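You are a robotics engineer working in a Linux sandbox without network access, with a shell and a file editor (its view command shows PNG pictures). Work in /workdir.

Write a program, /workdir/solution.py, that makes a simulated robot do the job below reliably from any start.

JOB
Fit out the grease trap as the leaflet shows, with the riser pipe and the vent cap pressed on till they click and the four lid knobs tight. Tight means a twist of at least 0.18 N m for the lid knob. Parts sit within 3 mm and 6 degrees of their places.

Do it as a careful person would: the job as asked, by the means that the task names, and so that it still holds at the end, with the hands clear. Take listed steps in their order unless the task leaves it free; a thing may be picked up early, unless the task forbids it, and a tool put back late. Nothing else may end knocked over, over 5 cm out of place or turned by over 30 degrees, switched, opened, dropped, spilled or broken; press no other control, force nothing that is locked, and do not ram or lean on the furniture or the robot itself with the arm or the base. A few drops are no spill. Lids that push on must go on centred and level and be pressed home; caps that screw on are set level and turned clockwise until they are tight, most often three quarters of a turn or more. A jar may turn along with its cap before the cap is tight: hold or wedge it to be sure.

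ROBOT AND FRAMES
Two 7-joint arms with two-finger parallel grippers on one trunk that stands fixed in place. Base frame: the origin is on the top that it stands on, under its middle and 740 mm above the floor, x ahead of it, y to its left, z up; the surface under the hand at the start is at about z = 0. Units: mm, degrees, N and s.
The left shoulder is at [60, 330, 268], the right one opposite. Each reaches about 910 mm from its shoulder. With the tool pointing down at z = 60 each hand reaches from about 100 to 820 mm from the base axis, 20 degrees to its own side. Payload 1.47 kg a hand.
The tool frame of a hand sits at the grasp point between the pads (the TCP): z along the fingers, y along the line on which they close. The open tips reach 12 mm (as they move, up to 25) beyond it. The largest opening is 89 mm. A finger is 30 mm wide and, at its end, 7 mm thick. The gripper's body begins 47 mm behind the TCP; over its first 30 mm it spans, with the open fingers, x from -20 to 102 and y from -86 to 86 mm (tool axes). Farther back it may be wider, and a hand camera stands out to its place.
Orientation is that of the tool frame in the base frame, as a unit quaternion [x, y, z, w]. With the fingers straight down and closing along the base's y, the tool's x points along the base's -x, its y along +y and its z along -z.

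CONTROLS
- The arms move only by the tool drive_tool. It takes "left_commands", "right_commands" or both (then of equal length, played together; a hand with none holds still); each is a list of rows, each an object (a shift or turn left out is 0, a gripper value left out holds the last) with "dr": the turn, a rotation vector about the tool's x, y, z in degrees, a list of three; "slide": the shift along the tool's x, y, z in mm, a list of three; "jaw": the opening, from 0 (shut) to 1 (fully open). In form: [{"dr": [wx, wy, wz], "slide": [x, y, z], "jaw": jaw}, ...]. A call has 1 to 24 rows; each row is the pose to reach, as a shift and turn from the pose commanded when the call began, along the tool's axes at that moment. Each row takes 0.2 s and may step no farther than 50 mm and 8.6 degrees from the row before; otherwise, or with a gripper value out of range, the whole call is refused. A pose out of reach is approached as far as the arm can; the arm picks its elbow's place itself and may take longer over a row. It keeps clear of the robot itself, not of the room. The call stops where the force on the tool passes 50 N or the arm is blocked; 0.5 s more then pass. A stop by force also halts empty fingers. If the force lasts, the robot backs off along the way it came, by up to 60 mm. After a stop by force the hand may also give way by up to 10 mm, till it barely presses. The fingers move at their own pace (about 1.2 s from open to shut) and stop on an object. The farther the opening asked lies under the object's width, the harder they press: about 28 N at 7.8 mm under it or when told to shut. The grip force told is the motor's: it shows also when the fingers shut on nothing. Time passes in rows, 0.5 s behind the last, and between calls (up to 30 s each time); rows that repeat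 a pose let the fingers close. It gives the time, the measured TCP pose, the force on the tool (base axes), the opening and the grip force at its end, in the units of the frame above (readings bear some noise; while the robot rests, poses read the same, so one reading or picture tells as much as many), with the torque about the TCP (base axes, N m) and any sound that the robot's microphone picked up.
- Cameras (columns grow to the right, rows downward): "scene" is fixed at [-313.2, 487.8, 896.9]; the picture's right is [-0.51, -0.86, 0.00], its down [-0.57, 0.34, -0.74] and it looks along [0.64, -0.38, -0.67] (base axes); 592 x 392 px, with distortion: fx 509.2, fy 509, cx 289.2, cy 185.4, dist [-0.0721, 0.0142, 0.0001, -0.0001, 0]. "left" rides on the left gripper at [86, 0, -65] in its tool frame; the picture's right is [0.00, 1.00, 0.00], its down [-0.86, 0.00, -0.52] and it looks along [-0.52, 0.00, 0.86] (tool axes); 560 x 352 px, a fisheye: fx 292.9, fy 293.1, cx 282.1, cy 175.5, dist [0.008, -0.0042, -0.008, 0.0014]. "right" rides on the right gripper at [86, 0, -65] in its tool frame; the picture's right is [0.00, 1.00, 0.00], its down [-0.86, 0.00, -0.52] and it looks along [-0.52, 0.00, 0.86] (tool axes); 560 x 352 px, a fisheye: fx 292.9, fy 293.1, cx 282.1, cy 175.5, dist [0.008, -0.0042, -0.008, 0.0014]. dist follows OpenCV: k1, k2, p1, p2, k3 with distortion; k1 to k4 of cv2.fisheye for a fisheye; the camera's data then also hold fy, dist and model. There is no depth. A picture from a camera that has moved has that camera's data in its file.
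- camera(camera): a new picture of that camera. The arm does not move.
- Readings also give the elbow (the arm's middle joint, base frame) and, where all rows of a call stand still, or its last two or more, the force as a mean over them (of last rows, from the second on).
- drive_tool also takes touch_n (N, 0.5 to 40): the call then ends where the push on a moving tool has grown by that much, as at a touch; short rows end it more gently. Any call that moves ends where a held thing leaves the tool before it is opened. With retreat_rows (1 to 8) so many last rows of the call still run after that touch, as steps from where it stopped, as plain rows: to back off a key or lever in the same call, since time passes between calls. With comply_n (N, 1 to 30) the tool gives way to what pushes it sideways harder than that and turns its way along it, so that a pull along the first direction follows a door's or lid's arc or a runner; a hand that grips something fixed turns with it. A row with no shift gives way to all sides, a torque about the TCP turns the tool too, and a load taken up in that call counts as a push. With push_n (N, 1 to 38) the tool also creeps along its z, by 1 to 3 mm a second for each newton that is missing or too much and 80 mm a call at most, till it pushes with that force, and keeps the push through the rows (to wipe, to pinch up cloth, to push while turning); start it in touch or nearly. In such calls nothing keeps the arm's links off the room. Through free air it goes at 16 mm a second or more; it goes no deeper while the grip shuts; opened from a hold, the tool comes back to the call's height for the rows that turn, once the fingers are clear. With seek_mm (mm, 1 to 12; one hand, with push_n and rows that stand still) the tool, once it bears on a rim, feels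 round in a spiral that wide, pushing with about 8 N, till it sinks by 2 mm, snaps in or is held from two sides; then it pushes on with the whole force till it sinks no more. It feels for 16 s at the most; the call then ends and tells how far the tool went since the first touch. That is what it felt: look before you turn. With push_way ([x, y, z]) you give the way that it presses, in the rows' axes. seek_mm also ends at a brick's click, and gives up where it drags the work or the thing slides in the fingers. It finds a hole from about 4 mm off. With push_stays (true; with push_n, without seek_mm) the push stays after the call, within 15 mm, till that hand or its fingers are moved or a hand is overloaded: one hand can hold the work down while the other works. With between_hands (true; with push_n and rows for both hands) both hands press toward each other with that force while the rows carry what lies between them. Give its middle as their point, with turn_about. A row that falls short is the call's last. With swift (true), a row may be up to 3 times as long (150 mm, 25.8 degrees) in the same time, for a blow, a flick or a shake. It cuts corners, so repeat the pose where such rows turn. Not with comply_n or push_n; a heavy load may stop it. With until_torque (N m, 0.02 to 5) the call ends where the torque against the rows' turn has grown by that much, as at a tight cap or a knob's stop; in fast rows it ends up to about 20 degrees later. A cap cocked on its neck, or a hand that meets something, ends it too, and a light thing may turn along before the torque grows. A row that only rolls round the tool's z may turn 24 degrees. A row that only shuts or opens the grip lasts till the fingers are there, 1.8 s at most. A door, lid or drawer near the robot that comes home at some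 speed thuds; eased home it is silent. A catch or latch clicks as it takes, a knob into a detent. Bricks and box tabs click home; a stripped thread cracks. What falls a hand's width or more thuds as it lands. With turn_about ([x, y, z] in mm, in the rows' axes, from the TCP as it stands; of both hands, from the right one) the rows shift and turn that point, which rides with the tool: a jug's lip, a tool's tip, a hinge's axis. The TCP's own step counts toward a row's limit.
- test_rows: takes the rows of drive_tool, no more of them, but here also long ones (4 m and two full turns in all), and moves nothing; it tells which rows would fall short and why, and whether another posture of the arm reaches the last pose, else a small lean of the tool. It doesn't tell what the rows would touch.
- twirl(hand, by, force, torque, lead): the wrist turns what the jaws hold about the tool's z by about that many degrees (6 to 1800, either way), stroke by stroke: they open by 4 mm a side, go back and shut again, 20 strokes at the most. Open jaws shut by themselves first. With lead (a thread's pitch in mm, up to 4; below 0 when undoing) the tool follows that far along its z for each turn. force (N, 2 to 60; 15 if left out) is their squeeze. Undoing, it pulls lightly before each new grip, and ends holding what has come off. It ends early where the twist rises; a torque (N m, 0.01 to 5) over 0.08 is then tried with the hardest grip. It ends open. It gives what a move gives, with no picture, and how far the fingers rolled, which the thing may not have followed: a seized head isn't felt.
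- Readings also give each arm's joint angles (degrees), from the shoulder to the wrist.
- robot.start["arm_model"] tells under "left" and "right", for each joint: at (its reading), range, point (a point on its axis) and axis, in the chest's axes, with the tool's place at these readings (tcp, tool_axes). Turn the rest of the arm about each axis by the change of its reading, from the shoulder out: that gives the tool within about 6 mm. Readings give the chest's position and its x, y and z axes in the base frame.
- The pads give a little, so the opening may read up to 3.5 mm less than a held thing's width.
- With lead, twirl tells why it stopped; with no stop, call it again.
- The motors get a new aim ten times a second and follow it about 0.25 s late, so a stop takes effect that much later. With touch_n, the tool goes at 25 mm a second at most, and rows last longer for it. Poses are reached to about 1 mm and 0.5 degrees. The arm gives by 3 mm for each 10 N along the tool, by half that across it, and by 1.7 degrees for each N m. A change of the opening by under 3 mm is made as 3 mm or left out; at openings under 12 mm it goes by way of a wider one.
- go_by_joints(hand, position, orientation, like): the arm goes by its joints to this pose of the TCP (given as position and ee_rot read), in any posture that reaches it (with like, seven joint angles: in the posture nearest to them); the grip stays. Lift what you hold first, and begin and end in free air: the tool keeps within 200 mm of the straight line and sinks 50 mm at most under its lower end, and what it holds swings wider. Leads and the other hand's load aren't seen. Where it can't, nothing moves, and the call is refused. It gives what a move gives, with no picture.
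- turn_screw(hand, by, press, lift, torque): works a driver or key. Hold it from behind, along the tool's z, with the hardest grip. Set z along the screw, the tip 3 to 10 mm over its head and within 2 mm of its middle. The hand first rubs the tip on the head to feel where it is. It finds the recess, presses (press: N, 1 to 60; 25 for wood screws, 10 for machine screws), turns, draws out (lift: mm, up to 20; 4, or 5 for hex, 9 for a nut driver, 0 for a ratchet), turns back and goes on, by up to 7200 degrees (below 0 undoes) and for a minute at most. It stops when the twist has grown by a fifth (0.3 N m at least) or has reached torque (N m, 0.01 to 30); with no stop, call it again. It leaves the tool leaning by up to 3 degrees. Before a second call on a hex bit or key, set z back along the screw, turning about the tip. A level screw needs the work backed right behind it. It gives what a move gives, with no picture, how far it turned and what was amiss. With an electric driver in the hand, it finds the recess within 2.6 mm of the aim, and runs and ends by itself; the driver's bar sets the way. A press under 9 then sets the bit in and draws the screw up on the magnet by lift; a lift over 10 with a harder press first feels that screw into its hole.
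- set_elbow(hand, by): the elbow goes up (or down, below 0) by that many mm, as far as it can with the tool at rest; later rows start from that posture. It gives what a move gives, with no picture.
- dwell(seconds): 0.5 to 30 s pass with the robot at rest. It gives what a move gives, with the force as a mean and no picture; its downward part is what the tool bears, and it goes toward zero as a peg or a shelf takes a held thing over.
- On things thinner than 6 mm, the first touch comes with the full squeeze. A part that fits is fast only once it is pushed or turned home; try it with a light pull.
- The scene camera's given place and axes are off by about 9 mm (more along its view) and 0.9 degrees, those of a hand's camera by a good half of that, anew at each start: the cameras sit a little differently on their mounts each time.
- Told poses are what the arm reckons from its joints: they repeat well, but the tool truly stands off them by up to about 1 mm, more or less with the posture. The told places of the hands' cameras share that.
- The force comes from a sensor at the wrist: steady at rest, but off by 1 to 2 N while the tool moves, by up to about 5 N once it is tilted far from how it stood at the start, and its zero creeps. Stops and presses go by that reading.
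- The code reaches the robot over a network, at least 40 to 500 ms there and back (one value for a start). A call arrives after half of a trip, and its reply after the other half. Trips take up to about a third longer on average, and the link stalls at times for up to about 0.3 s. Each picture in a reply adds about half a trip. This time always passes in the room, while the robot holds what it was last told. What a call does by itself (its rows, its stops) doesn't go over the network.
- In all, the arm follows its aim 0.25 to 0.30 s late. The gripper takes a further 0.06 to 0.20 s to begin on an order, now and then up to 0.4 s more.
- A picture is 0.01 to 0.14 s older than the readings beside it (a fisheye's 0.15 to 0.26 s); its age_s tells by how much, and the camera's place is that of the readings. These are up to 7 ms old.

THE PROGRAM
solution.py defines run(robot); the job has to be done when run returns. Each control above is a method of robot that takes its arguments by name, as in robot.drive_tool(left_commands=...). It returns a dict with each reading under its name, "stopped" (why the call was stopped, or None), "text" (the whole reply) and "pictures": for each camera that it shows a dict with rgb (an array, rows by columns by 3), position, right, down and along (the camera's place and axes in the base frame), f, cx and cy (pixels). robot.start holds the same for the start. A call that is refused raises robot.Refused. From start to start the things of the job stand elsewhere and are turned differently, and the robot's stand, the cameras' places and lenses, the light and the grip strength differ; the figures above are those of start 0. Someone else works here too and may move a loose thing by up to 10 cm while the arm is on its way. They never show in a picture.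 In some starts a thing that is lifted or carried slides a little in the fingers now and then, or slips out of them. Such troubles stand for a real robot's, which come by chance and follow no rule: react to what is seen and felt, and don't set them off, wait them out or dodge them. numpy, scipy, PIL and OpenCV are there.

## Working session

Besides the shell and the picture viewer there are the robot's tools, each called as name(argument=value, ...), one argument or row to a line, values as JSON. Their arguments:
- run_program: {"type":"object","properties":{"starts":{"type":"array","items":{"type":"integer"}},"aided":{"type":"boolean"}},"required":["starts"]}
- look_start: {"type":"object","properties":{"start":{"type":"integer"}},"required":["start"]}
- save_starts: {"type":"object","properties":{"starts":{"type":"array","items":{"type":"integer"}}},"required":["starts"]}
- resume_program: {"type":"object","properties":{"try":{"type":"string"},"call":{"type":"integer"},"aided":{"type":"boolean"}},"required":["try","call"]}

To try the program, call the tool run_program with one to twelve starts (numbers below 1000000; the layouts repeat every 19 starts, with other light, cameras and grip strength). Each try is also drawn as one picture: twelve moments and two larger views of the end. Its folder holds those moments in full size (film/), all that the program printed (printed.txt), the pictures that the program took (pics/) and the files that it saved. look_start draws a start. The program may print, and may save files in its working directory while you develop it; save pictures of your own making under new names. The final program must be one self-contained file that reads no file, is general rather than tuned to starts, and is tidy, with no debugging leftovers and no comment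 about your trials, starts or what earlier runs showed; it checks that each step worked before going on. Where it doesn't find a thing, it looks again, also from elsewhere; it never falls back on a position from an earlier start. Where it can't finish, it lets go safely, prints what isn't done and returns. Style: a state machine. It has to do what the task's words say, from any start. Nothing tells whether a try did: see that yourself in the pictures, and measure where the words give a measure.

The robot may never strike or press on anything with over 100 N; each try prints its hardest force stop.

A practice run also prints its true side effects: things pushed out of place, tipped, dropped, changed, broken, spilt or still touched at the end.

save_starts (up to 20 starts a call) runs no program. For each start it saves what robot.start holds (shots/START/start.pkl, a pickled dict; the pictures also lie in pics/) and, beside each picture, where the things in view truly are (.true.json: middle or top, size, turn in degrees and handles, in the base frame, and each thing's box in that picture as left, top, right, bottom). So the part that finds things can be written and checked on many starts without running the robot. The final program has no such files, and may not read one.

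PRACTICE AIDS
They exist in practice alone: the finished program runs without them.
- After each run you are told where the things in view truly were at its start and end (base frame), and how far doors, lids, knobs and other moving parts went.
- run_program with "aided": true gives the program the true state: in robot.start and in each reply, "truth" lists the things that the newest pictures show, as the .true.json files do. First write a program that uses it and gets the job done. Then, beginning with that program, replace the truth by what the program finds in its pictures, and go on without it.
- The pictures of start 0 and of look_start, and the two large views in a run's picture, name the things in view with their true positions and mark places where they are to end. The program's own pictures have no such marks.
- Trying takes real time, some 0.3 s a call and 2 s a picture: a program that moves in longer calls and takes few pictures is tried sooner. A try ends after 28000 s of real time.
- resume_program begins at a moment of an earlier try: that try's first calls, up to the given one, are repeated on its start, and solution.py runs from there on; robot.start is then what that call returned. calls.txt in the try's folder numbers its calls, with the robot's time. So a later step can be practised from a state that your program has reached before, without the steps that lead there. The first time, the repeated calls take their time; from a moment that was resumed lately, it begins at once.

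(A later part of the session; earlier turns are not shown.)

```bash
cd /workdir; cat src/j_plan.py
```

```text
# ---------------------------------------------------------------------------
# Planning: grips, vantage points and routes that keep clear
# ---------------------------------------------------------------------------

CRUISE = (185.0, 160.0, 142.0)      # heights at which the hand's or its load's lowest point travels
LINK_RADIUS = 56.0
LEAST_GAP = 2.5
MOST_STRAIN = 6.5
PICK_MARGINS, PLACE_MARGINS = (19, 9), (11, 7)      # how much wider than a part the fingers open, the best choice first
# The room that the robot keeps free around its own stand.
KEPT_FREE = [cylinder(64, (0, 230), 60, y) for y in (-330, 330)] + [cylinder(63, (0, 100)), box((-115, 90), 45, (65, 125))]


@lru_cache(maxsize=None)
def gripper_skin(opening, step):
    return skin(fingers(opening) + PALM, step)


def hand_skin(opening, step, load=None):
    """Points on the gripper and on its load, a pair of a model and its pose in the tool's frame."""
    points = gripper_skin(round(opening), step)
    return points if load is None else np.vstack([points, apply(load[1], load[0].skin)])


def lowest(tool, points):
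    return (points @ tool[2, :3]).min() + tool[2, 3]


def backed(tool):
    """Where the fingers come straight down to; unless they close level, they go on from there along their length."""
    return tool @ shift(z=-28 * (abs(tool[2, 1]) > 0.07))


def forearm(joint_points):
    """Points along the arm from the elbow to the flange."""
    elbow, wrist, flange = (joint_points[..., k, :] for k in (3, 4, 6))
    return np.concatenate([np.linspace(elbow, wrist, 7), np.linspace(wrist, flange, 4)])


@dataclass
class Reach:
    """A tool pose near the work, with the pose straight above it at which the hand arrives."""
    tool: np.ndarray
    above: np.ndarray
    posture: np.ndarray
    opening: float
    cost: float


@dataclass
class Transfer:
    thing: Thing
    hand: "Hand"
    grip: Grip
    pick: Reach
    place: Reach
    seat: np.ndarray = None         # None where the part is only set down, to be taken anew
    release: float = 0.0

    @property
    def goal(self):
        return self.place.tool @ inv(self.grip.tool)

    @property
    def cost(self):
        return self.grip.cost + self.pick.cost + self.place.cost + 0.5 * self.hand.parked


class Planner:
    def __init__(self, scene, hands):
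        self.scene, self.hands = scene, hands
        self.refused = []           # pairs of a hand and a pose that it would not go to

    def obstacles(self, hand, without=(), idle_parked=True):
        other, = (other for other in self.hands if other is not hand)
        q = REST if idle_parked else other.joints
        tool, points, _ = (values[0] for values in other.arm.forward(q))
        links = [rod(points[a], points[b], LINK_RADIUS + 12) for a, b in ((0, 3), (3, 4))]
        links += [rod(points[4], apply(tool, (0, 0, 25)), 110), cylinder(LINK_RADIUS + 12, (170, 420), *points[0, :2])]
        return self.scene.obstacles(without) + KEPT_FREE + links

    def was_refused(self, hand, T):
        near = [other for who, other in self.refused if who is hand and np.linalg.norm(T[:3, 3] - other[:3, 3]) < 50]
        return len(near) > 2 or any(np.linalg.norm(rotvec(inv(T) @ other)) < 35 for other in near)

    def posture(self, hand, q, poses, obstacles):
        """The posture in which the arm ends when it goes from q through the poses, and the strain on the way."""
        path = [q]
        for T in poses:
            (q,), (reached,) = hand.arm.solve(T, q)
            if not reached or not hand.arm.allowed(q):
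                return None, np.inf
            path.append(q)
        links = forearm(hand.arm.forward(np.array(path))[1])
        if min(clearance(links, obstacles, 99), links[..., 2].min()) < LINK_RADIUS + 8:
            return None, np.inf
        return q, max(hand.arm.strain(step) for step in path)

    def gap(self, tool, openings, obstacles):
        """The gripper's least distance from the obstacles on its way straight down to tool."""
        points = apply(tool, np.vstack([hand_skin(opening, 8) for opening in openings]))
        is_tip = (points - tool[:3, 3]) @ tool[:3, 2] > -20
        tips, body = (min(part[:, 2].min(), clearance(part, self.scene.boards, 30)) for part in (points[is_tip], points[~is_tip]))
        gap = min(clearance(points, obstacles, 20), 3 * tips - 1.5, body - 4)
        if gap > 0:
            coarse = apply(tool, hand_skin(openings[0], 16))
            ways = np.unique([np.zeros(3), (backed(tool) - tool)[:3, 3]], axis=0)
            gap = clearance(np.array([coarse + way + z * UP for way in ways for z in (25, 55, 95, 140)]), obstacles, gap)
        return gap

    def best_reach(self, hand, tools, openings, obstacles, load=None):
        """The easiest of the tool poses to come straight down to, or None.

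        openings lists the choices, the best first, as pairs of the opening on the way and the one that holds."""
        options = []
        for tool in tools:
            wrist = apply(tool, (0, 0, -246)) - hand.arm.shoulder
            if tool[2, 2] > 0.1 or np.linalg.norm(wrist) > 730:
                continue
            for rank, choice in enumerate(openings):
                gap = self.gap(tool, choice, obstacles)
                if gap > LEAST_GAP:
                    twisted = abs(wrap(bearing(tool) - heading(wrist)))
                    x, y, _ = apply(tool, NOMINAL_MOUNT[:3, 3])
                    crowded = ramp(np.hypot(x - hand.arm.shoulder[0], abs(y) - abs(hand.arm.shoulder[1])), 220, 140)
                    options.append((2 * rank + 14 / gap + 8 * abs(tool[2, 1]) + 3 * crowded, twisted / 200, tool, choice))
                    break
        found = []
        for cost, twisted, tool, choice in sorted(options, key=lambda option: option[0] + option[1]):
            if len(found) > 5 or any(reach.cost < cost + twisted + 0.3 for reach in found):
                break
            bottom = lowest(tool, hand_skin(choice[1], 16, load))
            heights = [raised(tool, max(cruise - bottom, 45)) for cruise in CRUISE]
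            for low in hand.arm.postures(tool)[:3]:
                for level, above in enumerate(heights):
                    posture, strain = self.posture(hand, low, [above], obstacles)
                    if strain < MOST_STRAIN and not self.was_refused(hand, above):
                        found.append(Reach(tool, above, posture, choice[0], cost + twisted + strain + level))
                        break
        return min(found, key=lambda reach: reach.cost, default=None)

    def hold(self, hand, thing, grip, poses, margins):
        """The best reach that holds the thing by grip at one of the poses, or None."""
        count = thing.part.symmetry
        tools = [levelled(thing, T) @ turn(z=360 * k / count) @ grip.tool for T in poses for k in range(count)]
        tools = [tool for tool in tools if abs(tool[2, 1]) < 0.3 or count != ROUND]
        return self.best_reach(hand, tools, [(min(grip.width + margin, grip.room), grip.width) for margin in margins],
                               self.obstacles(hand, [thing]), (thing.model, inv(grip.tool)))

    def transfer(self, thing, start, goals, leans=(-180, 180), picks=None):
        """The easiest way for one hand to bring the thing from start to one of the goals, or None."""
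        picks = {} if picks is None else picks
        best = None
        for grip in sorted(thing.part.grips, key=lambda grip: grip.cost):
            if best and best.cost < grip.cost + 2.5:
                break
            from_above = any(abs(wrap(tilt(goal) + sign * grip.lean)) <= 95 for goal in goals for sign in (-1, 1))
            if not from_above or not leans[0] <= grip.lean <= leans[1]:
                continue
            for hand in self.hands:
                if (hand, grip) not in picks:
                    picks[hand, grip] = self.hold(hand, thing, grip, [start], PICK_MARGINS)
                place = picks[hand, grip] and self.hold(hand, thing, grip, goals, PLACE_MARGINS)
                if place:
                    option = Transfer(thing, hand, grip, picks[hand, grip], place)
                    best = option if best is None or option.cost < best.cost else best
        return best

    def to_seat(self, thing, plan_for):
        """The first transfer that plan_for gives for the thing's free seats, with the seat noted, or None."""
        tank, seats = self.scene.tank.pose, self.scene.free_seats(thing)
        for release in thing.part.releases:
            plan = plan_for([tank @ raised(seat, thing.part.slack / 2 + release) for seat in seats])
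            if plan:
                seat = min(seats, key=lambda seat: np.linalg.norm((tank @ seat - plan.goal)[:3, 3]))
                return replace(plan, seat=seat, release=release)
        return None

    def onward(self, plan, to_seat):
        """The plan made anew for the load as it now sits in the fingers: to a seat, a free spot, or back."""
        hand, thing = plan.hand, plan.thing
        grip = replace(plan.grip, tool=inv(hand.load_pose))

        def plan_for(goals):
            place = self.hold(hand, thing, grip, goals, PLACE_MARGINS)
            return place and Transfer(thing, hand, grip, plan.pick, place)

        return (to_seat and self.to_seat(thing, plan_for)
                or plan_for([pose(spot) @ rest for spot in self.scene.free_spots(thing, 6) for rest in thing.part.rests[0]])
                or plan_for([plan.pick.tool @ inv(plan.grip.tool)]))

    def direct(self, thing, start):
        picks = {}
        return self.to_seat(thing, lambda seats: self.transfer(thing, start, seats, thing.part.leans, picks))

    def aside(self, thing, away_from=None):
        """A transfer to a free spot from which the thing can go on, or None."""
        picks, rests = {}, thing.part.rests
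        spots = [pose(spot) for spot in self.scene.free_spots(thing)
                 if away_from is None or np.linalg.norm(spot - away_from.centre) > thing.model.radius + 200]
        for attitudes in rests:
            plans = []
            for spot, attitude in itertools.product(spots, attitudes):
                goal = spot @ attitude
                plan = self.transfer(thing, thing.pose, [goal], picks=picks)
                if plan and (away_from or self.direct(thing, goal)
                             or attitudes is not rests[0] and self.transfer(thing, goal, [spot @ rests[0][0]])):
                    plans.append(plan)
                if len(plans) == 3:
                    break
            if plans:
                return min(plans, key=lambda plan: plan.cost)
        return None

    def next_transfer(self, thing):
        return self.direct(thing, thing.pose) or self.aside(thing)

    def in_the_way(self, thing, plan_for):
        """A loose part that has to go before plan_for finds a plan for the thing, or None."""
        poses = {other: other.pose for other in sorted(self.scene.neighbours(thing), key=lambda other: other.name in SLOT_X)}
        try:
            for other in poses:
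                other.pose = None
                if plan_for(thing):
                    return other
            return None
        finally:
            for other, T in poses.items():
                other.pose = T

    def way_out(self, hand):
        """The least shift that brings the load out from under whatever overhangs it."""
        load, solids = apply(hand.aim @ hand.load_pose, hand.load.model.skin), self.scene.solids([hand.load])
        points = apply(hand.aim, hand.skin(12)) + 10 * UP
        for way in np.vstack([np.zeros(3)] + [ring(radius, 0, count=16)[:, :3] for radius in (20, 40, 70)]):
            if not any(solid.hides(load + way + 30 * UP, load[0] + 1e5 * UP, 3 if way.any() else -1.5).any() for solid in solids):
                if not way.any() or clearance(np.array([points + way / 2, points + way]), solids) > 0:
                    return way
        return np.zeros(3)

    def nudge(self, thing):
        """A hand, a reach that sets its shut fingers on the thing, and a way to drag it into the open; or None."""
        small = self.scene.named("knob") + self.scene.named("cap")
        solids, middle = self.scene.solids([thing, *small]), thing.model.middle
        body, handle = apply(thing.pose, thing.model.skin), apply(thing.pose, thing.model.paint)
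        ways = [way for way in ring(45, 0, count=16)[:, :3]
                if clearance(np.array([body + way / 2, body + way]), solids + self.scene.boards) > -1]
        room = [clearance(np.array([handle + way + z * UP for z in (5, 60, 100)]), solids + KEPT_FREE, 150) for way in ways]
        points = apply(thing.pose, [middle + (0, y, z * middle[2]) for z in (0, -0.6, 0.6)
                                    for y in ((0,) if thing.part.symmetry == ROUND else (0, -40, 40))])
        points[:, 2] = body[:, 2].max() + 1
        tools = [tool_pose(point, yaw, lean) @ shift(x=-13 * np.sign(lean), z=-tip_depth(0))
                 for point, yaw, lean in itertools.product(points, range(0, 360, 30), (0, -30, 30))]
        for way, hand in itertools.product([ways[k] for k in np.argsort(room)[:-5:-1]], self.hands):
            obstacles = self.obstacles(hand, [thing])
            reach = self.best_reach(hand, tools, [(0, 0)], obstacles + moved(obstacles, pose(-way)))
            if reach:
                return hand, reach, way
        return None

    def from_above(self, thing, point, openings):
        """A hand and a reach that bring the finger tips straight down on a point of a seated thing."""
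        tip = apply(thing.pose, point) + tip_depth(openings[1]) * UP
        tools = [tool_pose(tip, bearing(self.scene.tank.pose) + yaw) for yaw in range(0, 360, 15)]
        options = [(hand, self.best_reach(hand, tools, [openings], self.obstacles(hand, [thing]))) for hand in self.hands]
        return min((option for option in options if option[1]), default=(None, None),
                   key=lambda option: option[1].cost + 1.5 * option[0].parked)

    def vantages(self, thing, hands, count, farther=0.0):
        """One of the hands, and poses for it with their postures, that show the thing well from several sides."""
        others, choices = self.scene.solids([thing]), []
        for hand in hands:
            points, obstacles = hand.skin(16), self.obstacles(hand)
            options = []
            for yaw, pitch in itertools.product(range(0, 360, 30), (0, 18, -18)):
                tool = tool_pose((0, 0, 0), yaw, pitch)
                eye = tool @ hand.camera.mount
                way = eye[:3, :3] @ unit((0, -0.12, 1))
                needed = (CRUISE[-1] + 8 - lowest(tool, points) + eye[2, 3] - thing.centre[2]) / -way[2]
                tool[:3, 3] = thing.centre - way * (max(needed, 130 + 1.1 * thing.model.radius) + farther) - eye[:3, 3]
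                if np.linalg.norm(apply(tool, (0, 0, -246)) - hand.arm.shoulder) < 720 and not self.was_refused(hand, tool):
                    view = View(hand.camera, None, tool, hand.opening)
                    worth = view_worth(thing.model, thing.pose, view, others)
                    options.append((worth * (1 if pitch == 0 else 0.8), tool, view.eye[:3, 3]))
            chosen = []
            for worth, tool, eye in sorted(options, key=lambda option: -option[0]):
                if worth == 0 or len(chosen) == count:
                    break
                if all(angle_between(eye - thing.centre, other[3] - thing.centre) > 33 for other in chosen):
                    if clearance(apply(tool, points), obstacles, 30) > 25:
                        chosen += [(worth, tool, q, eye) for q in hand.arm.postures(tool)[:1]
                                   if self.posture(hand, q, [], obstacles)[1] < 2.5]
            choices.append((sum(option[0] for option in chosen) * (0.8 if hand.parked else 1), hand, chosen))
        _, hand, chosen = max(choices, key=lambda choice: choice[0])
        return hand, [option[1:3] for option in chosen]

    def routes(self, hand, goal):
        """Lists of postures that lead to the posture goal with the arm, the hand and its load clear."""
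        obstacles = self.obstacles(hand, [hand.load], idle_parked=False)
        points = hand.skin(24)

        def room(postures):
            tools, joints, _ = hand.arm.forward(postures)
            least = clearance(forearm(joints), obstacles, LINK_RADIUS + 30) - LINK_RADIUS
            for tool in tools:
                least = min(clearance(apply(tool, points), obstacles, least), lowest(tool, points) - CRUISE[-1] + 30)
            return least

        def is_clear(a, b):
            path = np.linspace(a, b, int(np.abs(b - a).max() / 3) + 2)
            return bool(room(path[::5]) > needed and room(path) > needed)

        start = hand.joints
        needed = min(22, room([start]) - 4, room([goal]) - 4)
        if is_clear(start, goal):
            yield [goal]
        vias = hand.arm.waypoints(start, goal)
        height = hand.arm.forward(vias)[0][:, 2, 3] * bool(hand.load)
        onward, outward = [], []
        for via in vias[np.argsort(np.abs(vias - start).sum(axis=1) + np.abs(vias - goal).sum(axis=1) + height)]:
            if room([via]) > needed:
                reached, leads_on = is_clear(start, via), is_clear(via, goal)
                if reached and leads_on:
                    yield [via, goal]
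                outward += [via] * reached
                onward += [via] * leads_on
        back = [hand.trail[:count] for count in range(1, len(hand.trail) + 1)]
        beginnings = [[via] for via in outward[:20]] + [way for way in back if all(map(is_clear, [start, *way], way))]
        for beginning, via in itertools.product(beginnings, onward[:20]):
            if is_clear(beginning[-1], via):
                yield [*beginning, via, goal]


def levelled(thing, T):
    """A round thing's pose, rolled about its axis so that its y is level."""
    if thing.part.symmetry != ROUND or abs(T[2, 2]) > 0.999:
        return T
    y = unit(np.cross(UP, T[:3, 2]))
    return pose(T[:3, 3], np.column_stack([np.cross(y, T[:3, 2]), y, T[:3, 2]]))
```

```bash
cd /workdir; cat src/m_job.py
```

```text
# ---------------------------------------------------------------------------
# The job, as a state machine
# ---------------------------------------------------------------------------

ORDER = ("riser", "inlet baffle", "outlet baffle", "basket", "lid", "knob", "cap")
TOUCH = 4.0                         # N
SNUG, FIRM = 0.3, 0.42              # N m; well over the twist asked for, since the wrist's reading is jumpy
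MOST_SETBACKS, MOST_PLANS = 10, 16  # for one part


class State(Enum):
    SURVEY = auto()
    CHOOSE = auto()
    LOCATE = auto()
    PLAN = auto()
    DRAG = auto()
    PICK = auto()
    SET_DOWN = auto()
    INSERT = auto()
    PRESS = auto()
    SCREW = auto()
    VERIFY = auto()
    RECOVER = auto()
    FINISH = auto()
    END = auto()


class Job:
    """Each state is a method of the same name that gives the next state."""

    def __init__(self, robot):
        self.robot = robot
        self.scene = Scene()
        self.hands = [Hand(robot, name) for name in HANDS]
        self.planner = Planner(self.scene, self.hands)
        self.mover = Mover(self.planner)
        self.eyes = Eyes(self.mover)
        self.state = State.SURVEY
        self.thing = None           # the part at work
        self.transfer = self.nudge = None
        self.setbacks = self.plans = 0
        self.doubts = 0             # how often it was seen to sit wrong since it was put in
        self.tank_moved = False
        self.clicks = 0             # how many had been heard when it was picked up

    @property
    def clicked(self):
        return sum(hand.clicks for hand in self.hands) > self.clicks

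    def run(self):
        while self.state is not State.END:
            trace('state', self)
            try:
                self.state = getattr(self, self.state.name.lower())()
            except (Setback, self.robot.Refused) as why:
                print(f"Setback in {self.state.name}: {why}")
                self.setbacks += 1
                self.tank_moved |= isinstance(why, TankMoved)
                self.state = State.RECOVER if self.setbacks <= MOST_SETBACKS else State.FINISH

    def survey(self):
        self.eyes.take_stock()
        for thing in self.scene.things:
            if thing.pose is None and thing.name != "knob":
                self.eyes.search(thing)
        return State.CHOOSE

    def choose(self):
        self.setbacks = self.plans = 0
        self.planner.refused.clear()
        to_do = [thing for name in ORDER for thing in self.scene.named(name) if not thing.done]
        if not to_do:
            return State.FINISH
        self.thing = min((thing for thing in to_do if thing.name == to_do[0].name), key=lambda thing: thing.pose is None)
        return State.LOCATE

    def locate(self):
        thing, tank = self.thing, self.scene.tank
        if thing.name == "lid" or tank.pose is None:
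            self.find(tank)
        self.find(thing)
        if thing.name == "riser":
            seat, = thing.part.seats
            off = thing.centre - apply(tank.pose @ seat, thing.model.middle)
            if np.linalg.norm(off[:2]) < 5 and abs(off[2]) < thing.part.slack + 3:
                thing.seat = seat
                return State.PRESS
        return State.PLAN

    def find(self, thing):
        if not (thing.pose is not None and self.eyes.inspect(thing)) and not self.eyes.search(thing):
            self.setbacks += 2
            raise Setback(f"the {thing.name} is nowhere to be seen")

    def plan(self):
        self.plans += 1
        if self.plans > MOST_PLANS:
            return State.FINISH
        thing, planner = self.thing, self.planner
        self.transfer = planner.next_transfer(thing) or self.make_room(planner.next_transfer)
        if self.transfer is None and tilt(thing.pose) > 10:
            self.nudge = planner.nudge(thing)
            if self.nudge:
                return State.DRAG
            self.transfer = self.make_room(planner.nudge)
        if self.transfer is None:
            planner.refused.clear()
            raise Setback(f"no hand can take the {thing.name} as it lies")
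        trace('plan', self.transfer)
        return State.PICK

    def make_room(self, plan_for):
        """A transfer that takes a loose part out of the way of the one at work, or None."""
        other = self.planner.in_the_way(self.thing, plan_for)
        if other is None:
            return None
        if not self.eyes.inspect(other):
            other.pose = None
            raise Setback(f"the {other.name} is no longer where it was")
        return self.planner.aside(other, away_from=self.thing)

    def drag(self):
        """Draws a fallen part out of a corner in which no grip can be had."""
        thing, (hand, reach, way) = self.thing, self.nudge
        trace('drag', hand, (reach.tool[:3, 3], round(180 - tilt(reach.tool)), way))
        self.mover.go(hand, reach.above, reach.posture)
        hand.open_to(0)
        self.lower(hand, raised(reach.tool, 15))
        hand.move(raised(reach.tool, -40), 5, touch_n=TOUCH)
        if hand.stopped:
            hand.push_down(8, 3)
            hand.push_down(8, 15, way)
        trace('dragged', hand, (hand.tool[:3, 3], hand.force, hand.stopped))
        thing.pose, thing.lost = pose(way) @ thing.pose, True
        self.withdraw(hand)
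        return State.LOCATE

    def pick(self):
        thing, hand, grip, reach = self.transfer.thing, self.transfer.hand, self.transfer.grip, self.transfer.pick
        self.planner.refused.append((hand, reach.above))
        self.mover.go(hand, reach.above, reach.posture)
        hand.open_to(reach.opening)
        top = apply(thing.pose, thing.model.skin)[:, 2].max()
        hover = max(15, top + 18 - apply(backed(reach.tool), (0, 0, tip_depth(reach.opening)))[2])
        self.lower(hand, raised(backed(reach.tool), hover))
        view = hand.look()
        stands = tilt(thing.pose) < 5 and thing.name in ROUND_PARTS
        T = self.eyes.refit(thing, [view], SLIDE if stands else 3 * SLIGHTLY)
        if T is None:
            raise Setback(f"the {thing.name} is no longer where it was")
        tool = T @ inv(thing.pose) @ reach.tool
        self.eyes.note(thing, T, [view])
        if distance(thing, thing.pose, reach.tool @ inv(grip.tool)) > 7:
            raise Setback(f"the {thing.name} lies otherwise than planned for")
        hand.move(raised(backed(tool), hover))
        for goal in (backed(tool), tool):
            if not hand.is_at(goal) and not hand.move(goal, 10, touch_n=TOUCH) and not hand.is_at(goal):
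                self.withdraw(hand)
                raise Setback(f"the hand met something above the {thing.name}")
        hand.open_to(0)
        trace('gripped', hand, hand.opening)
        if abs(hand.opening - grip.width) > 4.5:
            hand.open_to(reach.opening)
            self.withdraw(hand)
            raise Setback(f"the fingers did not get the {thing.name} properly")
        hand.load, hand.load_pose = thing, inv(grip.tool)
        thing.seat, self.clicks = None, sum(hand.clicks for hand in self.hands)
        way = self.planner.way_out(hand)
        steps = [10 * UP, way, 20 * UP] if way.any() else [30 * UP]
        if not all(hand.move(pose(step) @ hand.aim, 8, touch_n=18) for step in steps):
            self.check_load(hand)
            hand.move(tool, 10, touch_n=TOUCH)
            self.let_go(hand, reach.opening)
            raise Setback(f"the {thing.name} does not come up freely")
        self.planner.refused.pop()
        self.lift(hand)
        return State.SET_DOWN if self.transfer.seat is None else State.INSERT

    def lift(self, hand):
        try:
            hand.rise()
        finally:
            self.check_load(hand)

    def lower(self, hand, goal):
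        """Goes down to a pose in free air, ready to stop at a touch."""
        if not hand.move(goal, 20, touch_n=TOUCH + 2):
            self.check_load(hand)
            raise Setback(f"the {hand.name} hand was stopped on its way down: {hand.stopped}")

    def check_load(self, hand):
        """Notes the loss of a thing that has slipped out of the fingers."""
        if hand.load and hand.opening < self.transfer.grip.width - 6:
            thing, below = hand.load, hand.tool @ hand.load_pose
            thing.pose, thing.certainty, thing.lost = raised(below, -below[2, 3]), 0.0, True
            hand.load = None
            raise Setback(f"the {thing.name} slipped out of the fingers")

    def look_at_load(self, hand):
        view = hand.look()
        self.check_load(hand)
        self.eyes.refit_load(hand, view)
        return View(view.camera, view.rgb, view.tool, view.opening, hand.load_solids)

    def let_go(self, hand, opening):
        hand.load.pose, hand.load = hand.tool @ hand.load_pose, None
        hand.open_to(opening)
        self.withdraw(hand)

    @staticmethod
    def withdraw(hand):
        if not hand.is_at(backed(hand.aim)):
            hand.move(backed(hand.aim), 10)
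        hand.move(raised(hand.aim, 30), 10)
        hand.rise()

    def set_down(self):
        hand, reach = self.transfer.hand, self.transfer.place
        self.mover.go(hand, reach.above, reach.posture)
        self.look_at_load(hand)
        tool = self.transfer.goal @ inv(hand.load_pose)
        self.lower(hand, raised(tool, 25))
        hand.move(raised(tool, -5), 2, touch_n=2.5)
        self.check_load(hand)
        trace('set down', hand, (hand.tool[2, 3] - tool[2, 3]).round(1))
        self.let_go(hand, reach.opening + 4)
        return State.LOCATE

    def insert(self):
        thing, hand, reach = self.thing, self.transfer.hand, self.transfer.place
        tank, slack, entry = self.scene.tank, thing.part.slack, thing.part.entry - self.transfer.release
        seat = raised(self.transfer.seat, self.transfer.release)
        seat = seat @ turn(z=bearing(inv(tank.pose @ seat) @ self.transfer.goal))

        def aim():
            """The tool's pose with the load in its seat, as a fresh look gives it."""
            view = self.look_at_load(hand)
            if thing.name != "lid":
                self.eyes.refit_tank([view])
            return tank.pose @ seat @ inv(hand.load_pose)

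        def short():
            return hand.tool[2, 3] - tool[2, 3]

        def feel_down():
            hand.move(raised(tool, -3), 5, touch_n=TOUCH)
            self.check_load(hand)
            trace('inserted', hand, (short().round(1), hand.force))

        self.mover.go(hand, reach.above, reach.posture)
        tool = aim()
        hand.move(raised(tool, max(short(), entry + 12)))
        self.lower(hand, raised(tool, entry + 12))
        tool = aim()
        hand.move(raised(tool, entry + 5), 5, touch_n=TOUCH)
        feel_down()
        if short() > slack:
            tool = aim()
        if short() > max(slack, entry - 4):
            hand.move(raised(hand.aim, 5), 5)
            hand.move(raised(tool, entry + 4), 5, touch_n=TOUCH)
            feel_down()
        if short() > max(slack, entry - 4):
            hand.push_down(8, 3, seek_mm=4)
            trace('sought', hand, (short().round(1), hand.force))
        for _ in range(2):
            if slack < short() < entry - 2:
                hand.push_down(10, 15, comply_n=3)
                trace('eased', hand, (short().round(1), hand.force))
        self.check_load(hand)
        if short() > slack:
            thing.certainty = 0.0
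            raise Setback(f"the {thing.name} did not go in")
        if thing.name == "riser":
            hand.push_down(12)
            trace('pushed', hand, short().round(1))
        thing.seat, self.doubts = self.transfer.seat, 0
        self.let_go(hand, reach.opening)
        return self.after_seating()

    def after_seating(self):
        return {"riser": State.PRESS, "cap": State.PRESS, "knob": State.SCREW}.get(self.thing.name, State.VERIFY)

    def come_down_on(self, thing, height, openings):
        """Brings a hand to hover over a seated part; gives the hand and the pose with the tips at that height on it."""
        tank = self.scene.tank
        thing.pose = tank.pose @ thing.seat
        hand, reach = self.planner.from_above(thing, (0, 0, height), openings)
        if hand is None:
            raise Setback(f"no hand can get at the {thing.name} from above")
        self.mover.go(hand, reach.above, reach.posture)
        hand.open_to(openings[0])
        self.lower(hand, raised(reach.tool, 2 * thing.model.middle[2] - height + thing.part.slack + 14))
        view = hand.look()
        self.eyes.refit_tank([view])
        seated = thing.pose
        fits = []
        for rise in np.arange(0, thing.part.slack + 1, 4):
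            thing.pose = raised(seated, rise)
            fits.append(self.eyes.refit(thing, [view], (2, 2, 5, 0, 0, 0)))
        thing.pose = seated
        if all(T is None or np.linalg.norm(T[:2, 3] - seated[:2, 3]) > 5 for T in fits):
            thing.seat = None
            raise Setback(f"the {thing.name} is not in its place")
        tool = pose(apply(seated, (0, 0, height + tip_depth(openings[1]))), reach.tool[:3, :3])
        hand.move(raised(tool, hand.aim[2, 3] - tool[2, 3]))
        return hand, tool

    def press(self):
        thing = self.thing
        opening = 25 if thing.name == "riser" else 0
        hand, tool = self.come_down_on(thing, 2 * thing.model.middle[2], (opening, opening))
        hand.move(raised(tool, -4), 5, touch_n=TOUCH)
        trace('press touch', hand, (hand.tool[2, 3] - tool[2, 3]).round(1))
        for force in (14, 24, 32, 38, 42, 46):
            if force <= 38:
                hand.push_down(force, 6)
            else:
                hand.drive([{"slide": [0, 0, 1.2]}] * 4)
            trace('press', hand, (force, (hand.tool[2, 3] - tool[2, 3]).round(1), self.clicked, hand.force, hand.opening))
            if self.clicked or hand.stopped:
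                break
        hand.move(raised(hand.tool, 25), 5)
        hand.rise()
        if not self.clicked:
            raise Setback(f"the {thing.name} did not click")
        return State.VERIFY

    def screw(self):
        thing = self.thing
        hand, tool = self.come_down_on(thing, 7, (44, 27))
        for _ in range(6):
            self.lower(hand, raised(hand.aim, tool[2, 3] + 3 - hand.aim[2, 3]))
            tight = hand.twirl(by=1800, force=20, torque=SNUG, lead=1.0)
            if hand.stopped:
                break
        trace('twirl', hand, (tight, (hand.tool[2, 3] - tool[2, 3]).round(1), hand.joints[6]))
        if tight:
            holds = [hand.twirl(by=45, force=20, torque=FIRM) for _ in range(2)]
            trace('twirl', hand, holds)
            tight = holds[-1] or hand.twirl(by=30, force=20, torque=SNUG)
        trace('twist', hand)
        hand.open_to(44)
        self.withdraw(hand)
        if not tight:
            self.planner.refused.append((hand, hand.arrival))
            raise Setback("the knob is not tight")
        return State.VERIFY

    def verify(self):
        thing, tank = self.thing, self.scene.tank
        self.scene.put(tank, tank.pose)
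        views = self.eyes.look_at(thing, 2 + bool(self.doubts))
        if thing.name != "lid":
            self.eyes.refit_tank(views)
        T = self.eyes.refit(thing, views, FREE)
        if T is None or not self.sits_right(T, views):
            self.doubts += 1
            if self.doubts > 1 and thing.name not in ROUND_PARTS:
                thing.seat, thing.certainty = None, 0.0
            raise Setback(f"the {thing.name} is not seen to sit right")
        thing.done = True
        if thing.name == "lid":
            self.scene.close_tank()
        return State.CHOOSE

    def sits_right(self, T, views):
        model = self.thing.model
        off = apply(T, model.middle) - self.thing.centre
        trace('verify', self.thing, (off, round(tilt(T), 1), round(mark_evidence(model, T, views, ()), 1)))
        return np.linalg.norm(off[:2]) < 5 and abs(off[2]) < 2.8 and tilt(T) < 7 and mark_evidence(model, T, views, ()) > -1

    def recover(self):
        for hand in self.hands:
            self.lift(hand)
        if self.thing is None:
            return State.SURVEY
        if self.tank_moved:
            self.find(self.scene.tank)
            self.tank_moved = False
        if any(hand.load for hand in self.hands):
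            to_seat = self.transfer.thing is self.thing and self.setbacks % 3 != 0
            self.transfer = self.planner.onward(self.transfer, to_seat) or self.transfer
            trace('plan', self.transfer)
            return State.SET_DOWN if self.transfer.seat is None else State.INSERT
        return State.LOCATE if self.thing.seat is None else self.after_seating()

    def finish(self):
        for hand, step in itertools.product(self.hands, (self.put_aside, self.put_straight_down, self.mover.park)):
            try:
                step(hand)
            except (Setback, self.robot.Refused) as why:
                print(f"Setback in {self.state.name}: {why}")
        undone = [thing.name for name in ORDER for thing in self.scene.named(name) if not thing.done]
        print("Not done: " + ", ".join(undone) if undone else "The grease trap is fitted out.")
        return State.END

    def put_aside(self, hand):
        plan = hand.load and self.planner.onward(self.transfer, to_seat=False)
        if plan:
            self.transfer = plan
            self.set_down()

    def put_straight_down(self, hand):
        if hand.load:
            hand.move(raised(hand.aim, -lowest(hand.aim, hand.skin(16))), 15, touch_n=TOUCH)
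            self.let_go(hand, hand.opening + 12)
```

```bash
cd /workdir; cat devrun.py dv2.py pics.py q1.py tr.sh ed.py; cat dv.py | head -40
```

```text
import os, time, traceback, builtins
def print(*a):
    with open('trace.txt','a') as f: builtins.print(*a,file=f)
    if not str(a[0]).startswith(('  ','[')): builtins.print(*a)
_G = {}
NM = {'grease trap tank':'tank','inlet baffle':'inlet baffle','outlet baffle':'outlet baffle','strainer basket':'basket','trap lid':'lid','riser pipe':'riser','lid knob':'knob','vent cap':'cap','leaflet':'leaflet'}
def _last(key):
    for n,k,r in reversed(_G['robot']._log):
        if r.get(key) is not None: return r[key]
def trace(tag, who, info='', T=None):
    rb=_G.get('robot')
    if rb is None: return
    calls=_G.get('base',0)+sum(1 for n,k,r in rb._log if n not in('start','note'))
    if tag=='state':
        print('[%d t%.0f cpu%.0f] %s %s'%(calls,_last('time_s'),time.process_time(),who.state.name,who.thing.name if who.thing else ''))
        if _G.get('save',True):
            hs=[who]+who.hands
            for h in hs: h.robot=None
            _G.setdefault('cps',{})[calls]=_pickle.dumps(_plain(who))
            for h in hs: h.robot=rb
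        if who.state.name==_G.get('stop'): who.state=State.FINISH
        return
    if tag=='plan':
        p=who; print('   plan',p.thing.name,p.hand.name,'lean',p.grip.lean,'w',p.grip.width,'cost %.1f (%.1f %.1f)'%(p.cost,p.pick.cost,p.place.cost),'op',p.pick.opening,p.place.opening,'seat+%d'%p.release if p.seat is not None else 'spot',p.goal[:3,3].round(),'tilt %d'%tilt(p.goal)); return
    extra=''
    if tag in('twirl','twist'):
        yaw=lambda:[(t['yaw'],t['centre'][2]) for t in (_last('truth') or []) if 'knob' in t['name'] and np.linalg.norm(who.tool[:2,3]-t['centre'][:2])<15]
        extra=str(yaw())
        if tag=='twist':
            if not _G.get('probe'): return
            who.open_to(0); ms=[]
            for k in range(8):
                who.drive([{'dr':[0,0,0.75]},{'dr':[0,0,1.5]}]); ms.append(round(who.moment[2],2))
            extra+=' %s mean %.2f then %s'%(ms,np.mean(ms[2:]),yaw())
    if T is not None:
        name=who.name.replace('closed ',''); C=apply(T,MODELS[name].middle); extra='at %s t%.1f'%(C.round(1),tilt(T))
        tr=[t for t in (_last('truth') or []) if NM.get(t['name'])==name]
        if tr:
            t=min(tr,key=lambda t:np.linalg.norm(C-t['centre'])); extra+=' err %s true t%s'%((C-t['centre']).round(1),t['tilt'])
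            if name not in ROUND_PARTS: extra+=' dyaw %.1f'%wrap(bearing(T)-t['yaw'],180 if name not in('tank','lid') else 360)
    print('   %d'%calls,tag,who.name,str(info).replace('np.float64',''),extra)
def _plain(job):
    sc=job.scene; idx=lambda t: None if t not in sc.things else sc.things.index(t)
    tr=job.transfer
    return dict(things=[dict(vars(t),model=t.name) for t in sc.things],scene={k:v for k,v in vars(sc).items() if k in('table','bare')},
        solids={k:[(s.frame,s.half,s.round) for s in getattr(sc,k)] for k in('boards','racks','clutter')},
        hands=[dict({k:v for k,v in vars(h).items() if k not in('robot','arm','camera','load')},load=idx(h.load),mount=h.camera.mount,gains=h.camera.gains) for h in job.hands],
        job={k:v for k,v in vars(job).items() if isinstance(v,(int,float,str,bool))},state=job.state.name,thing=idx(job.thing),surveys=job.eyes.surveys,
        transfer=tr and dict(thing=idx(tr.thing),hand=job.hands.index(tr.hand),grip=vars(tr.grip),pick=vars(tr.pick),place=vars(tr.place),seat=tr.seat,release=tr.release))
def _restore(job,d):
    sc=job.scene; th=lambda i: None if i is None else sc.things[i]
    sc.things=sc.things[:len(d['things'])]
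    for t,v in zip(sc.things,d['things']): vars(t).update({k:x for k,x in v.items() if k!='clicked'},model=MODELS[v['model']])
    vars(sc).update(d['scene']); vars(sc).update({k:[Solid(*s) for s in v] for k,v in d['solids'].items()})
    for h,v in zip(job.hands,d['hands']):
        v=dict(v); h.camera.mount,h.camera.gains=v.pop('mount'),v.pop('gains'); vars(h).update(v,load=th(v['load']))
    vars(job).update(d['job']); job.state=State[d['state']]; job.thing=th(d['thing']); job.eyes.surveys=d['surveys']; t=d['transfer']
    job.transfer=t and Transfer(th(t.get('thing',d['thing'])),job.hands[t['hand']],Grip(**t['grip']),Reach(**t['pick']),Reach(**t['place']),t['seat'],t.get('release',0))
def run(robot):
    np.set_printoptions(suppress=True,precision=2,linewidth=170)
    rb=_G['robot']=Logged(robot); cfg=eval(open('/workdir/cfg.txt').read()); _G.update(cfg)
    try:
        if cfg.get('resume'):
            d,call=cfg['resume']; _G['base']=call; first=_pickle.load(open(f'/workdir/runs/{d}/first.pkl','rb')); rb.start=first
            open('base.txt','w').write(str(call))
            _G['cps']={k:v for k,v in _pickle.load(open(f'/workdir/runs/{d}/cps.pkl','rb')).items() if k<=call}
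        _pickle.dump(rb.start,open('first.pkl','wb'))
        job=Job(rb)
        if cfg.get('resume'): _restore(job,_pickle.loads(_G['cps'][call]))
        if cfg.get('hook'): exec(open('/workdir/'+cfg['hook']).read(),dict(globals(),job=job,rb=rb))
        else: job.run()
    except Exception: traceback.print_exc(); print(traceback.format_exc())
    finally:
        rb.save(); _pickle.dump(_G.get('cps',{}),open('cps.pkl','wb'))
from dv import *
import lib
def runviews(d):
    """views of a full run, keyed by call number, with the calibrated cameras and checkpoints"""
    L=readlog(d); first=pickle.load(open(d+'/first.pkl','rb')); cams={h:Camera(first['pictures'][h]) for h in HANDS}
    cps={k:pickle.loads(v) for k,v in pickle.load(open(d+'/cps.pkl','rb')).items()}
    for h,v in zip(HANDS,cps[max(cps)]['hands']): cams[h].mount,cams[h].gains=v['mount'],v['gains']
    V={}; i=int(open(d+'/base.txt').read()) if os.path.exists(d+'/base.txt') else 0; R={}
    for n,k,r in L:
        if n not in('start','note'): i+=1
        R[i]=(n,k,r)
        if 'left_position' in r: last=r
        if n=='camera' and k['camera'] in HANDS:
            h=k['camera']; v=View(cams[h],r['pictures'][h]['rgb'],tool_of(last,h),last[h+'_opening']); v.hand=h; v.truth=r.get('truth'); V[i]=v
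    return V,cps,R,first
class Fake:
    Refused=ZeroDivisionError
    def __init__(s,start): s.start=start
def jobat(first,cps,call):
    job=Job(Fake(first)); lib._restore(job,cps[max(k for k in cps if k<=call)]); return job
def lab(v,t,z=1):
    im=cv2.resize(v.rgb[...,::-1],None,fx=z,fy=z,interpolation=cv2.INTER_CUBIC); cv2.putText(im,str(t),(4,16),0,0.55,(0,255,255),2); return im
import sys,cv2,numpy as np,os
from rl import readlog
d=sys.argv[1]; L=[x for x in readlog('runs/'+d) if x[0]!='note']
base=int(open(f'runs/{d}/base.txt').read()) if os.path.exists(f'runs/{d}/base.txt') else 0
a,b=int(sys.argv[2]),int(sys.argv[3]); ims=[]
for i,(n,k,r) in enumerate(L):
    if a<=i+base<=b and n=='camera':
        im=list(r['pictures'].values())[0]['rgb'][...,::-1].copy(); cv2.putText(im,str(i+base),(5,20),0,0.6,(0,255,255),2); ims.append(im)
ims=ims[:6]
if len(ims)%2: ims.append(0*ims[0])
cv2.imwrite('v.png',np.vstack([np.hstack(ims[i:i+2]) for i in range(0,len(ims),2)]))
import pickle,sys,numpy as np
L=pickle.load(open(f'runs/{sys.argv[1]}/log.pkl','rb')); a,b=int(sys.argv[2]),int(sys.argv[3])
import os
base=int(open(f'runs/{sys.argv[1]}/base.txt').read()) if os.path.exists(f'runs/{sys.argv[1]}/base.txt') else 0
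L=[x for x in L if x[0]!='note']
for i,(n,k,r) in enumerate(L):
    i+=base
    if a<=i<=b:
        h=k.get('hand') or k.get('camera') or ('left' if 'left_commands' in k else 'right')
        kk={x:v for x,v in k.items() if x not in('left_commands','right_commands','like','orientation','position','hand','push_way')}
        rows=k.get(h+'_commands')
        if rows: kk['rows']=(len(rows),{x:np.round(v,1).tolist() for x,v in rows[-1].items()})
        if 'position' in k: kk['to']=np.round(k['position']).tolist()
        if 'refused' in r: print(i,n,h,kk,'REFUSED',r['refused'][:260]); continue
        extra=[l for l in r['text'].split('\n') if not l.startswith(('left_','right_','chest','time_s'))]
        print(i,n,h,kk,'t',r.get('time_s'),r.get(h+'_position'),np.round(r.get(h+'_joint angles',0)).tolist(),'F',r.get(h+'_ft_force'),'op',r.get(h+'_opening'),' | '.join(extra)[:230])
print([ (i+base,r['heard']) for i,(n,k,r) in enumerate(L) if r.get('heard')])
# tr.sh dir from to [extra filter]
awk -v a=$2 -v b=$3 '{n=$1; gsub(/\[/,"",n); if (n+0>0) c=n+0; if (c>=a && c<=b) print}' /workdir/runs/$1/trace.txt | sed 's/array//g; s/ true t/ T/; s/  */ /g' | cut -c1-${W:-190} | grep -v "${4:-zzzz}"
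def edit(p,*pairs):
    p='/workdir/'+p; s=open(p).read()
    for a,b in pairs:
        assert s.count(a)==1,(p,a,s.count(a))
        s=s.replace(a,b)
    open(p,'w').write(s)
import os; os.system('sh /workdir/mklib.sh')
from lib import *
from rl import readlog
import builtins,lib; print=lib.print=builtins.print
import pickle,time,sys
np.set_printoptions(suppress=True,precision=2,linewidth=170)
def tool_of(r,h): return pose(r[h+'_position'],Rotation.from_quat(r[h+'_ee_rot']).as_matrix())
def dataset(d,cal=True):
    L=readlog(d); cams={h:Camera(L[0][2]['pictures'][h]) for h in HANDS}; V=[]; note={}; truth=None
    for n,k,r in L:
        if 'left_position' in r: last=r
        if n=='note':
            note=k
            if k['tag']=='truth': truth=k['things']
        if n=='camera' and k['camera'] in HANDS:
            h=k['camera']; v=View(cams[h],r['pictures'][h]['rgb'],tool_of(last,h),last[h+'_opening']); v.hand=h; v.note=note; v.tag=note.get('tag'); v.truth=r.get('truth'); V.append(v)
    if cal:
        f=d+'/cal.pkl'
        if not os.path.exists(f):
            for h in HANDS: calibrate(cams[h],[v for v in V if v.hand==h and v.tag=='survey'])
            pickle.dump({h:(c.mount,c.gains) for h,c in cams.items()},open(f,'wb'))
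        for h,(m,g) in pickle.load(open(f,'rb')).items(): cams[h].mount,cams[h].gains=m,g
    return V,cams,truth,L
def six(T): return np.r_[T[:3,3],rotvec(T)]
DS=[f'runs/007_start{s}' for s in [0,1,3,4,5,6,7,10,13,17]]
def rect(v,T,ra,rb,res,grid=20,gain=1):
    # plane z=0 of T
    A,B=np.meshgrid(np.arange(ra[0],ra[1],res*np.sign(ra[1]-ra[0])),np.arange(rb[0],rb[1],res*np.sign(rb[1]-rb[0])))
    uv=v.project(apply(T,np.stack([A,B,0*A],-1))).astype(np.float32)
    im=cv2.remap(v.rgb,uv,None,cv2.INTER_CUBIC)[...,::-1].copy()
    im=(255*(im/255.)**(1/gain)).astype(np.uint8); ov=im.copy()
    for x in range(-1000,1000,grid):
        i=np.argmin(abs(A[0]-x))
        if abs(A[0,i]-x)<res: cv2.line(ov,(i,0),(i,9999),(255,255,0),1); cv2.putText(im,str(x),(i+1,10),0,0.33,(0,0,255),1)
        i=np.argmin(abs(B[:,0]-x))
        if abs(B[i,0]-x)<res: cv2.line(ov,(0,i),(9999,i),(255,255,0),1); cv2.putText(im,str(x),(0,i-1),0,0.33,(0,0,255),1)
    return cv2.addWeighted(im,0.8,ov,0.2,0)
def grid(ims,c,name='v.png'):
    h=max(i.shape[0] for i in ims); w=max(i.shape[1] for i in ims)
    ims=[np.pad(i,((0,h-i.shape[0]),(0,w-i.shape[1]),(0,0))) for i in ims]
```

```bash
cd /workdir; bash tr.sh 031_start68 200 302 | cut -c1-230 | head -70
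```

```text
 201 refit tank (0.59, 1.0, 1.4) at [ 333.5 -210.8 67. ] t0.0 err [-1.5 -0.8 0. ] T0 dyaw 0.0
 201 refit riser (0.59, 1.0, 1.2) at [ 333.9 -301.1 81. ] t1.1 err [-1.1 -1.1 1. ] T0
 201 verify riser (([ 0.32, -0.3 , 0.98]), 1.1, 0.0) 
[201 t444 cpu152] CHOOSE riser
DONE riser [([335.0, -300.0, 80.0], -30.0, 0)] setbacks 3 plans 5
[201 t444 cpu152] LOCATE inlet baffle
 208 inspect inlet baffle [(0.53, 0.62), (0.09, 0.34), (0.35, 0.62)] at [396.6 194.3 59. ] t0.0 err [-0.4 -0.7 0. ] T0 dyaw 0.2
[208 t456 cpu154] PLAN inlet baffle
 plan inlet baffle right lean 0 w 12 cost 2.4 (1.1 1.3) op 31 23 seat+0 [ 333. -166. 13.] tilt 0
[208 t456 cpu154] PICK inlet baffle
 213 refit inlet baffle (0.69, 1.0, 1.4) at [396.1 195.2 59. ] t0.0 err [-0.9 0.2 0. ] T0 dyaw -0.1
 216 gripped right 11.6 
[218 t481 cpu154] INSERT inlet baffle
 221 load inlet baffle [(0.67, [-1.2, 0.2, 0.8, -0.0, 0.0, 0.4]), (0.74, [-1.2, -0.2, 0.8, 0.5, -0.1, 0.7])] at [ 335.1 -164.5 235.4] t0.1 err [ 1.1 -0.5 -1.6] T0 dyaw -0.5
 221 refit tank (0.7, 1.0, 1.8) at [ 334.6 -210.7 67. ] t0.0 err [-0.4 -0.7 0. ] T0 dyaw -0.2
 225 load inlet baffle [(0.69, [0.0, -0.0, -0.1, 0.0, 0.0, 0.1]), (0.73, [-0.0, -0.2, -0.1, 0.3, -0.1, 0.2])] at [ 335. -165.2 181.5] t0.1 err [ 0. -0.2 -1.5] T0 dyaw -0.5
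 225 refit tank (0.73, 1.0, 0.4) at [ 334.8 -210.7 67. ] t0.0 err [-0.2 -0.7 0. ] T0 dyaw -0.1
 227 inserted right ((-1.3), ([ 0.1, 0.5, -0.6])) 
[230 t501 cpu155] VERIFY inlet baffle
 236 refit tank (0.63, 1.0, 1.2) at [ 334.4 -211.4 67. ] t0.0 err [-0.6 -1.4 0. ] T0 dyaw -0.2
 236 refit inlet baffle (0.65, 1.0, 1.3) at [ 334.3 -166. 62.6] t0.8 err [-0.7 -1. 0.6] T0 dyaw 0.0
 236 verify inlet baffle (([-0.35, 0.45, 0.25]), 0.8, 0.0) 
[236 t514 cpu155] CHOOSE inlet baffle
DONE inlet baffle [([335.0, -165.0, 62.0], -90.0, 0)] setbacks 0 plans 1
[236 t514 cpu155] LOCATE outlet baffle
 242 inspect outlet baffle [(0.41, 0.56), (0.17, 0.3), (0.07, 0.17), (0.34, 0.56)] at [406.6 145.1 57. ] t0.0 err [-0.4 -0.9 0. ] T0 dyaw 0.1
[242 t525 cpu158] PLAN outlet baffle
 plan outlet baffle right lean 0 w 54 cost 9.3 (0.9 2.3) op 73 65 seat+0 [ 334. -261. 13.] tilt 0
[242 t525 cpu159] PICK outlet baffle
 247 refit outlet baffle (0.67, 1.0, 0.9) at [406.2 145.6 57. ] t0.0 err [-0.8 -0.4 0. ] T0 dyaw -0.0
 250 gripped right 56.0 
[252 t550 cpu159] INSERT outlet baffle
 255 load outlet baffle [(0.61, [-0.4, 0.6, 0.8, -0.0, -0.0, 0.0]), (0.63, [-0.4, 0.6, 0.7, 0.0, -0.1, 0.0])] at [ 333.9 -260.4 232.7] t0.0 err [-1.1 -0.4 -0.3] T0 dyaw -0.2
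 255 refit tank (0.81, 1.0, 1.5) at [ 333.8 -210.6 67. ] t0.0 err [-1.2 -0.6 0. ] T0 dyaw -0.1
 259 load outlet baffle [(0.72, [0.0, -0.1, -0.1, 0.0, 0.0, -0.0]), (0.73, [0.1, -0.1, -0.2, -0.1, -0.3, -0.1])] at [ 333.8 -260.6 178.9] t0.0 err [-1.2 0.4 -0.1] T0 dyaw -0.2
 259 refit tank (0.7, 1.0, 0.2) at [ 333.8 -210.4 67. ] t0.0 err [-1.2 -0.4 0. ] T0 dyaw -0.1
 261 inserted right ((-0.6), ([ 0.3, 0.6, -0.2])) 
[264 t570 cpu159] VERIFY outlet baffle
 270 refit tank (0.66, 1.0, 1.0) at [ 334.5 -210.3 67. ] t0.0 err [-0.5 -0.3 0. ] T0 dyaw -0.2
 270 refit outlet baffle (0.66, 1.0, 1.4) at [ 334.5 -261.1 60.6] t0.6 err [-0.5 -1.1 0.6] T0 dyaw -0.2
 270 verify outlet baffle (([ 0.17, -0.82, 0.31]), 0.6, 0.0) 
[270 t578 cpu159] CHOOSE outlet baffle
DONE outlet baffle [([335.0, -260.0, 60.0], -90.0, 0)] setbacks 0 plans 1
[270 t578 cpu159] LOCATE basket
 276 inspect basket [(0.54, 0.76), (0.43, 0.76)] at [430. 58.4 58.5] t0.0 err [-0. -0.6 -0.5] T0 dyaw -0.1
[276 t588 cpu162] PLAN basket
 plan basket right lean 0 w 12 cost 2.9 (1.1 1.8) op 31 23 seat+0 [ 335. -124. 13.] tilt 0
[276 t588 cpu162] PICK basket
 281 refit basket (0.69, 0.97, 1.1) at [430.5 59.2 58.5] t0.0 err [ 0.5 0.2 -0.5] T0 dyaw 0.0
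 284 gripped right 11.6 
[286 t609 cpu162] INSERT basket
 289 load basket [(0.69, [-0.4, 0.8, 0.4, -0.0, 0.0, 0.2]), (0.73, [-0.4, 0.7, 0.7, 0.3, 0.2, 0.2])] at [ 335.2 -122.9 234.9] t0.3 err [ 1.2 0.1 -0.1] T0 dyaw -0.6
 289 refit tank (0.72, 1.0, 0.9) at [ 334.8 -211.1 67. ] t0.0 err [-0.2 -1.1 0. ] T0 dyaw -0.2
 293 load basket [(0.66, [0.0, 0.0, 0.1, 0.0, -0.0, 0.1]), (0.72, [-0.1, -0.2, 0.5, 0.3, 0.2, 0.1])] at [ 334.6 -124.8 180.3] t0.3 err [ 0.6 0.2 -0.7] T0 dyaw -0.1
 293 refit tank (0.7, 1.0, 0.7) at [ 334.8 -210.6 67. ] t0.0 err [-0.2 -0.6 0. ] T0 dyaw -0.1
 295 inserted right ((-0.5), ([-0.1, 0.4, 0.4])) 
[298 t628 cpu163] VERIFY basket
```

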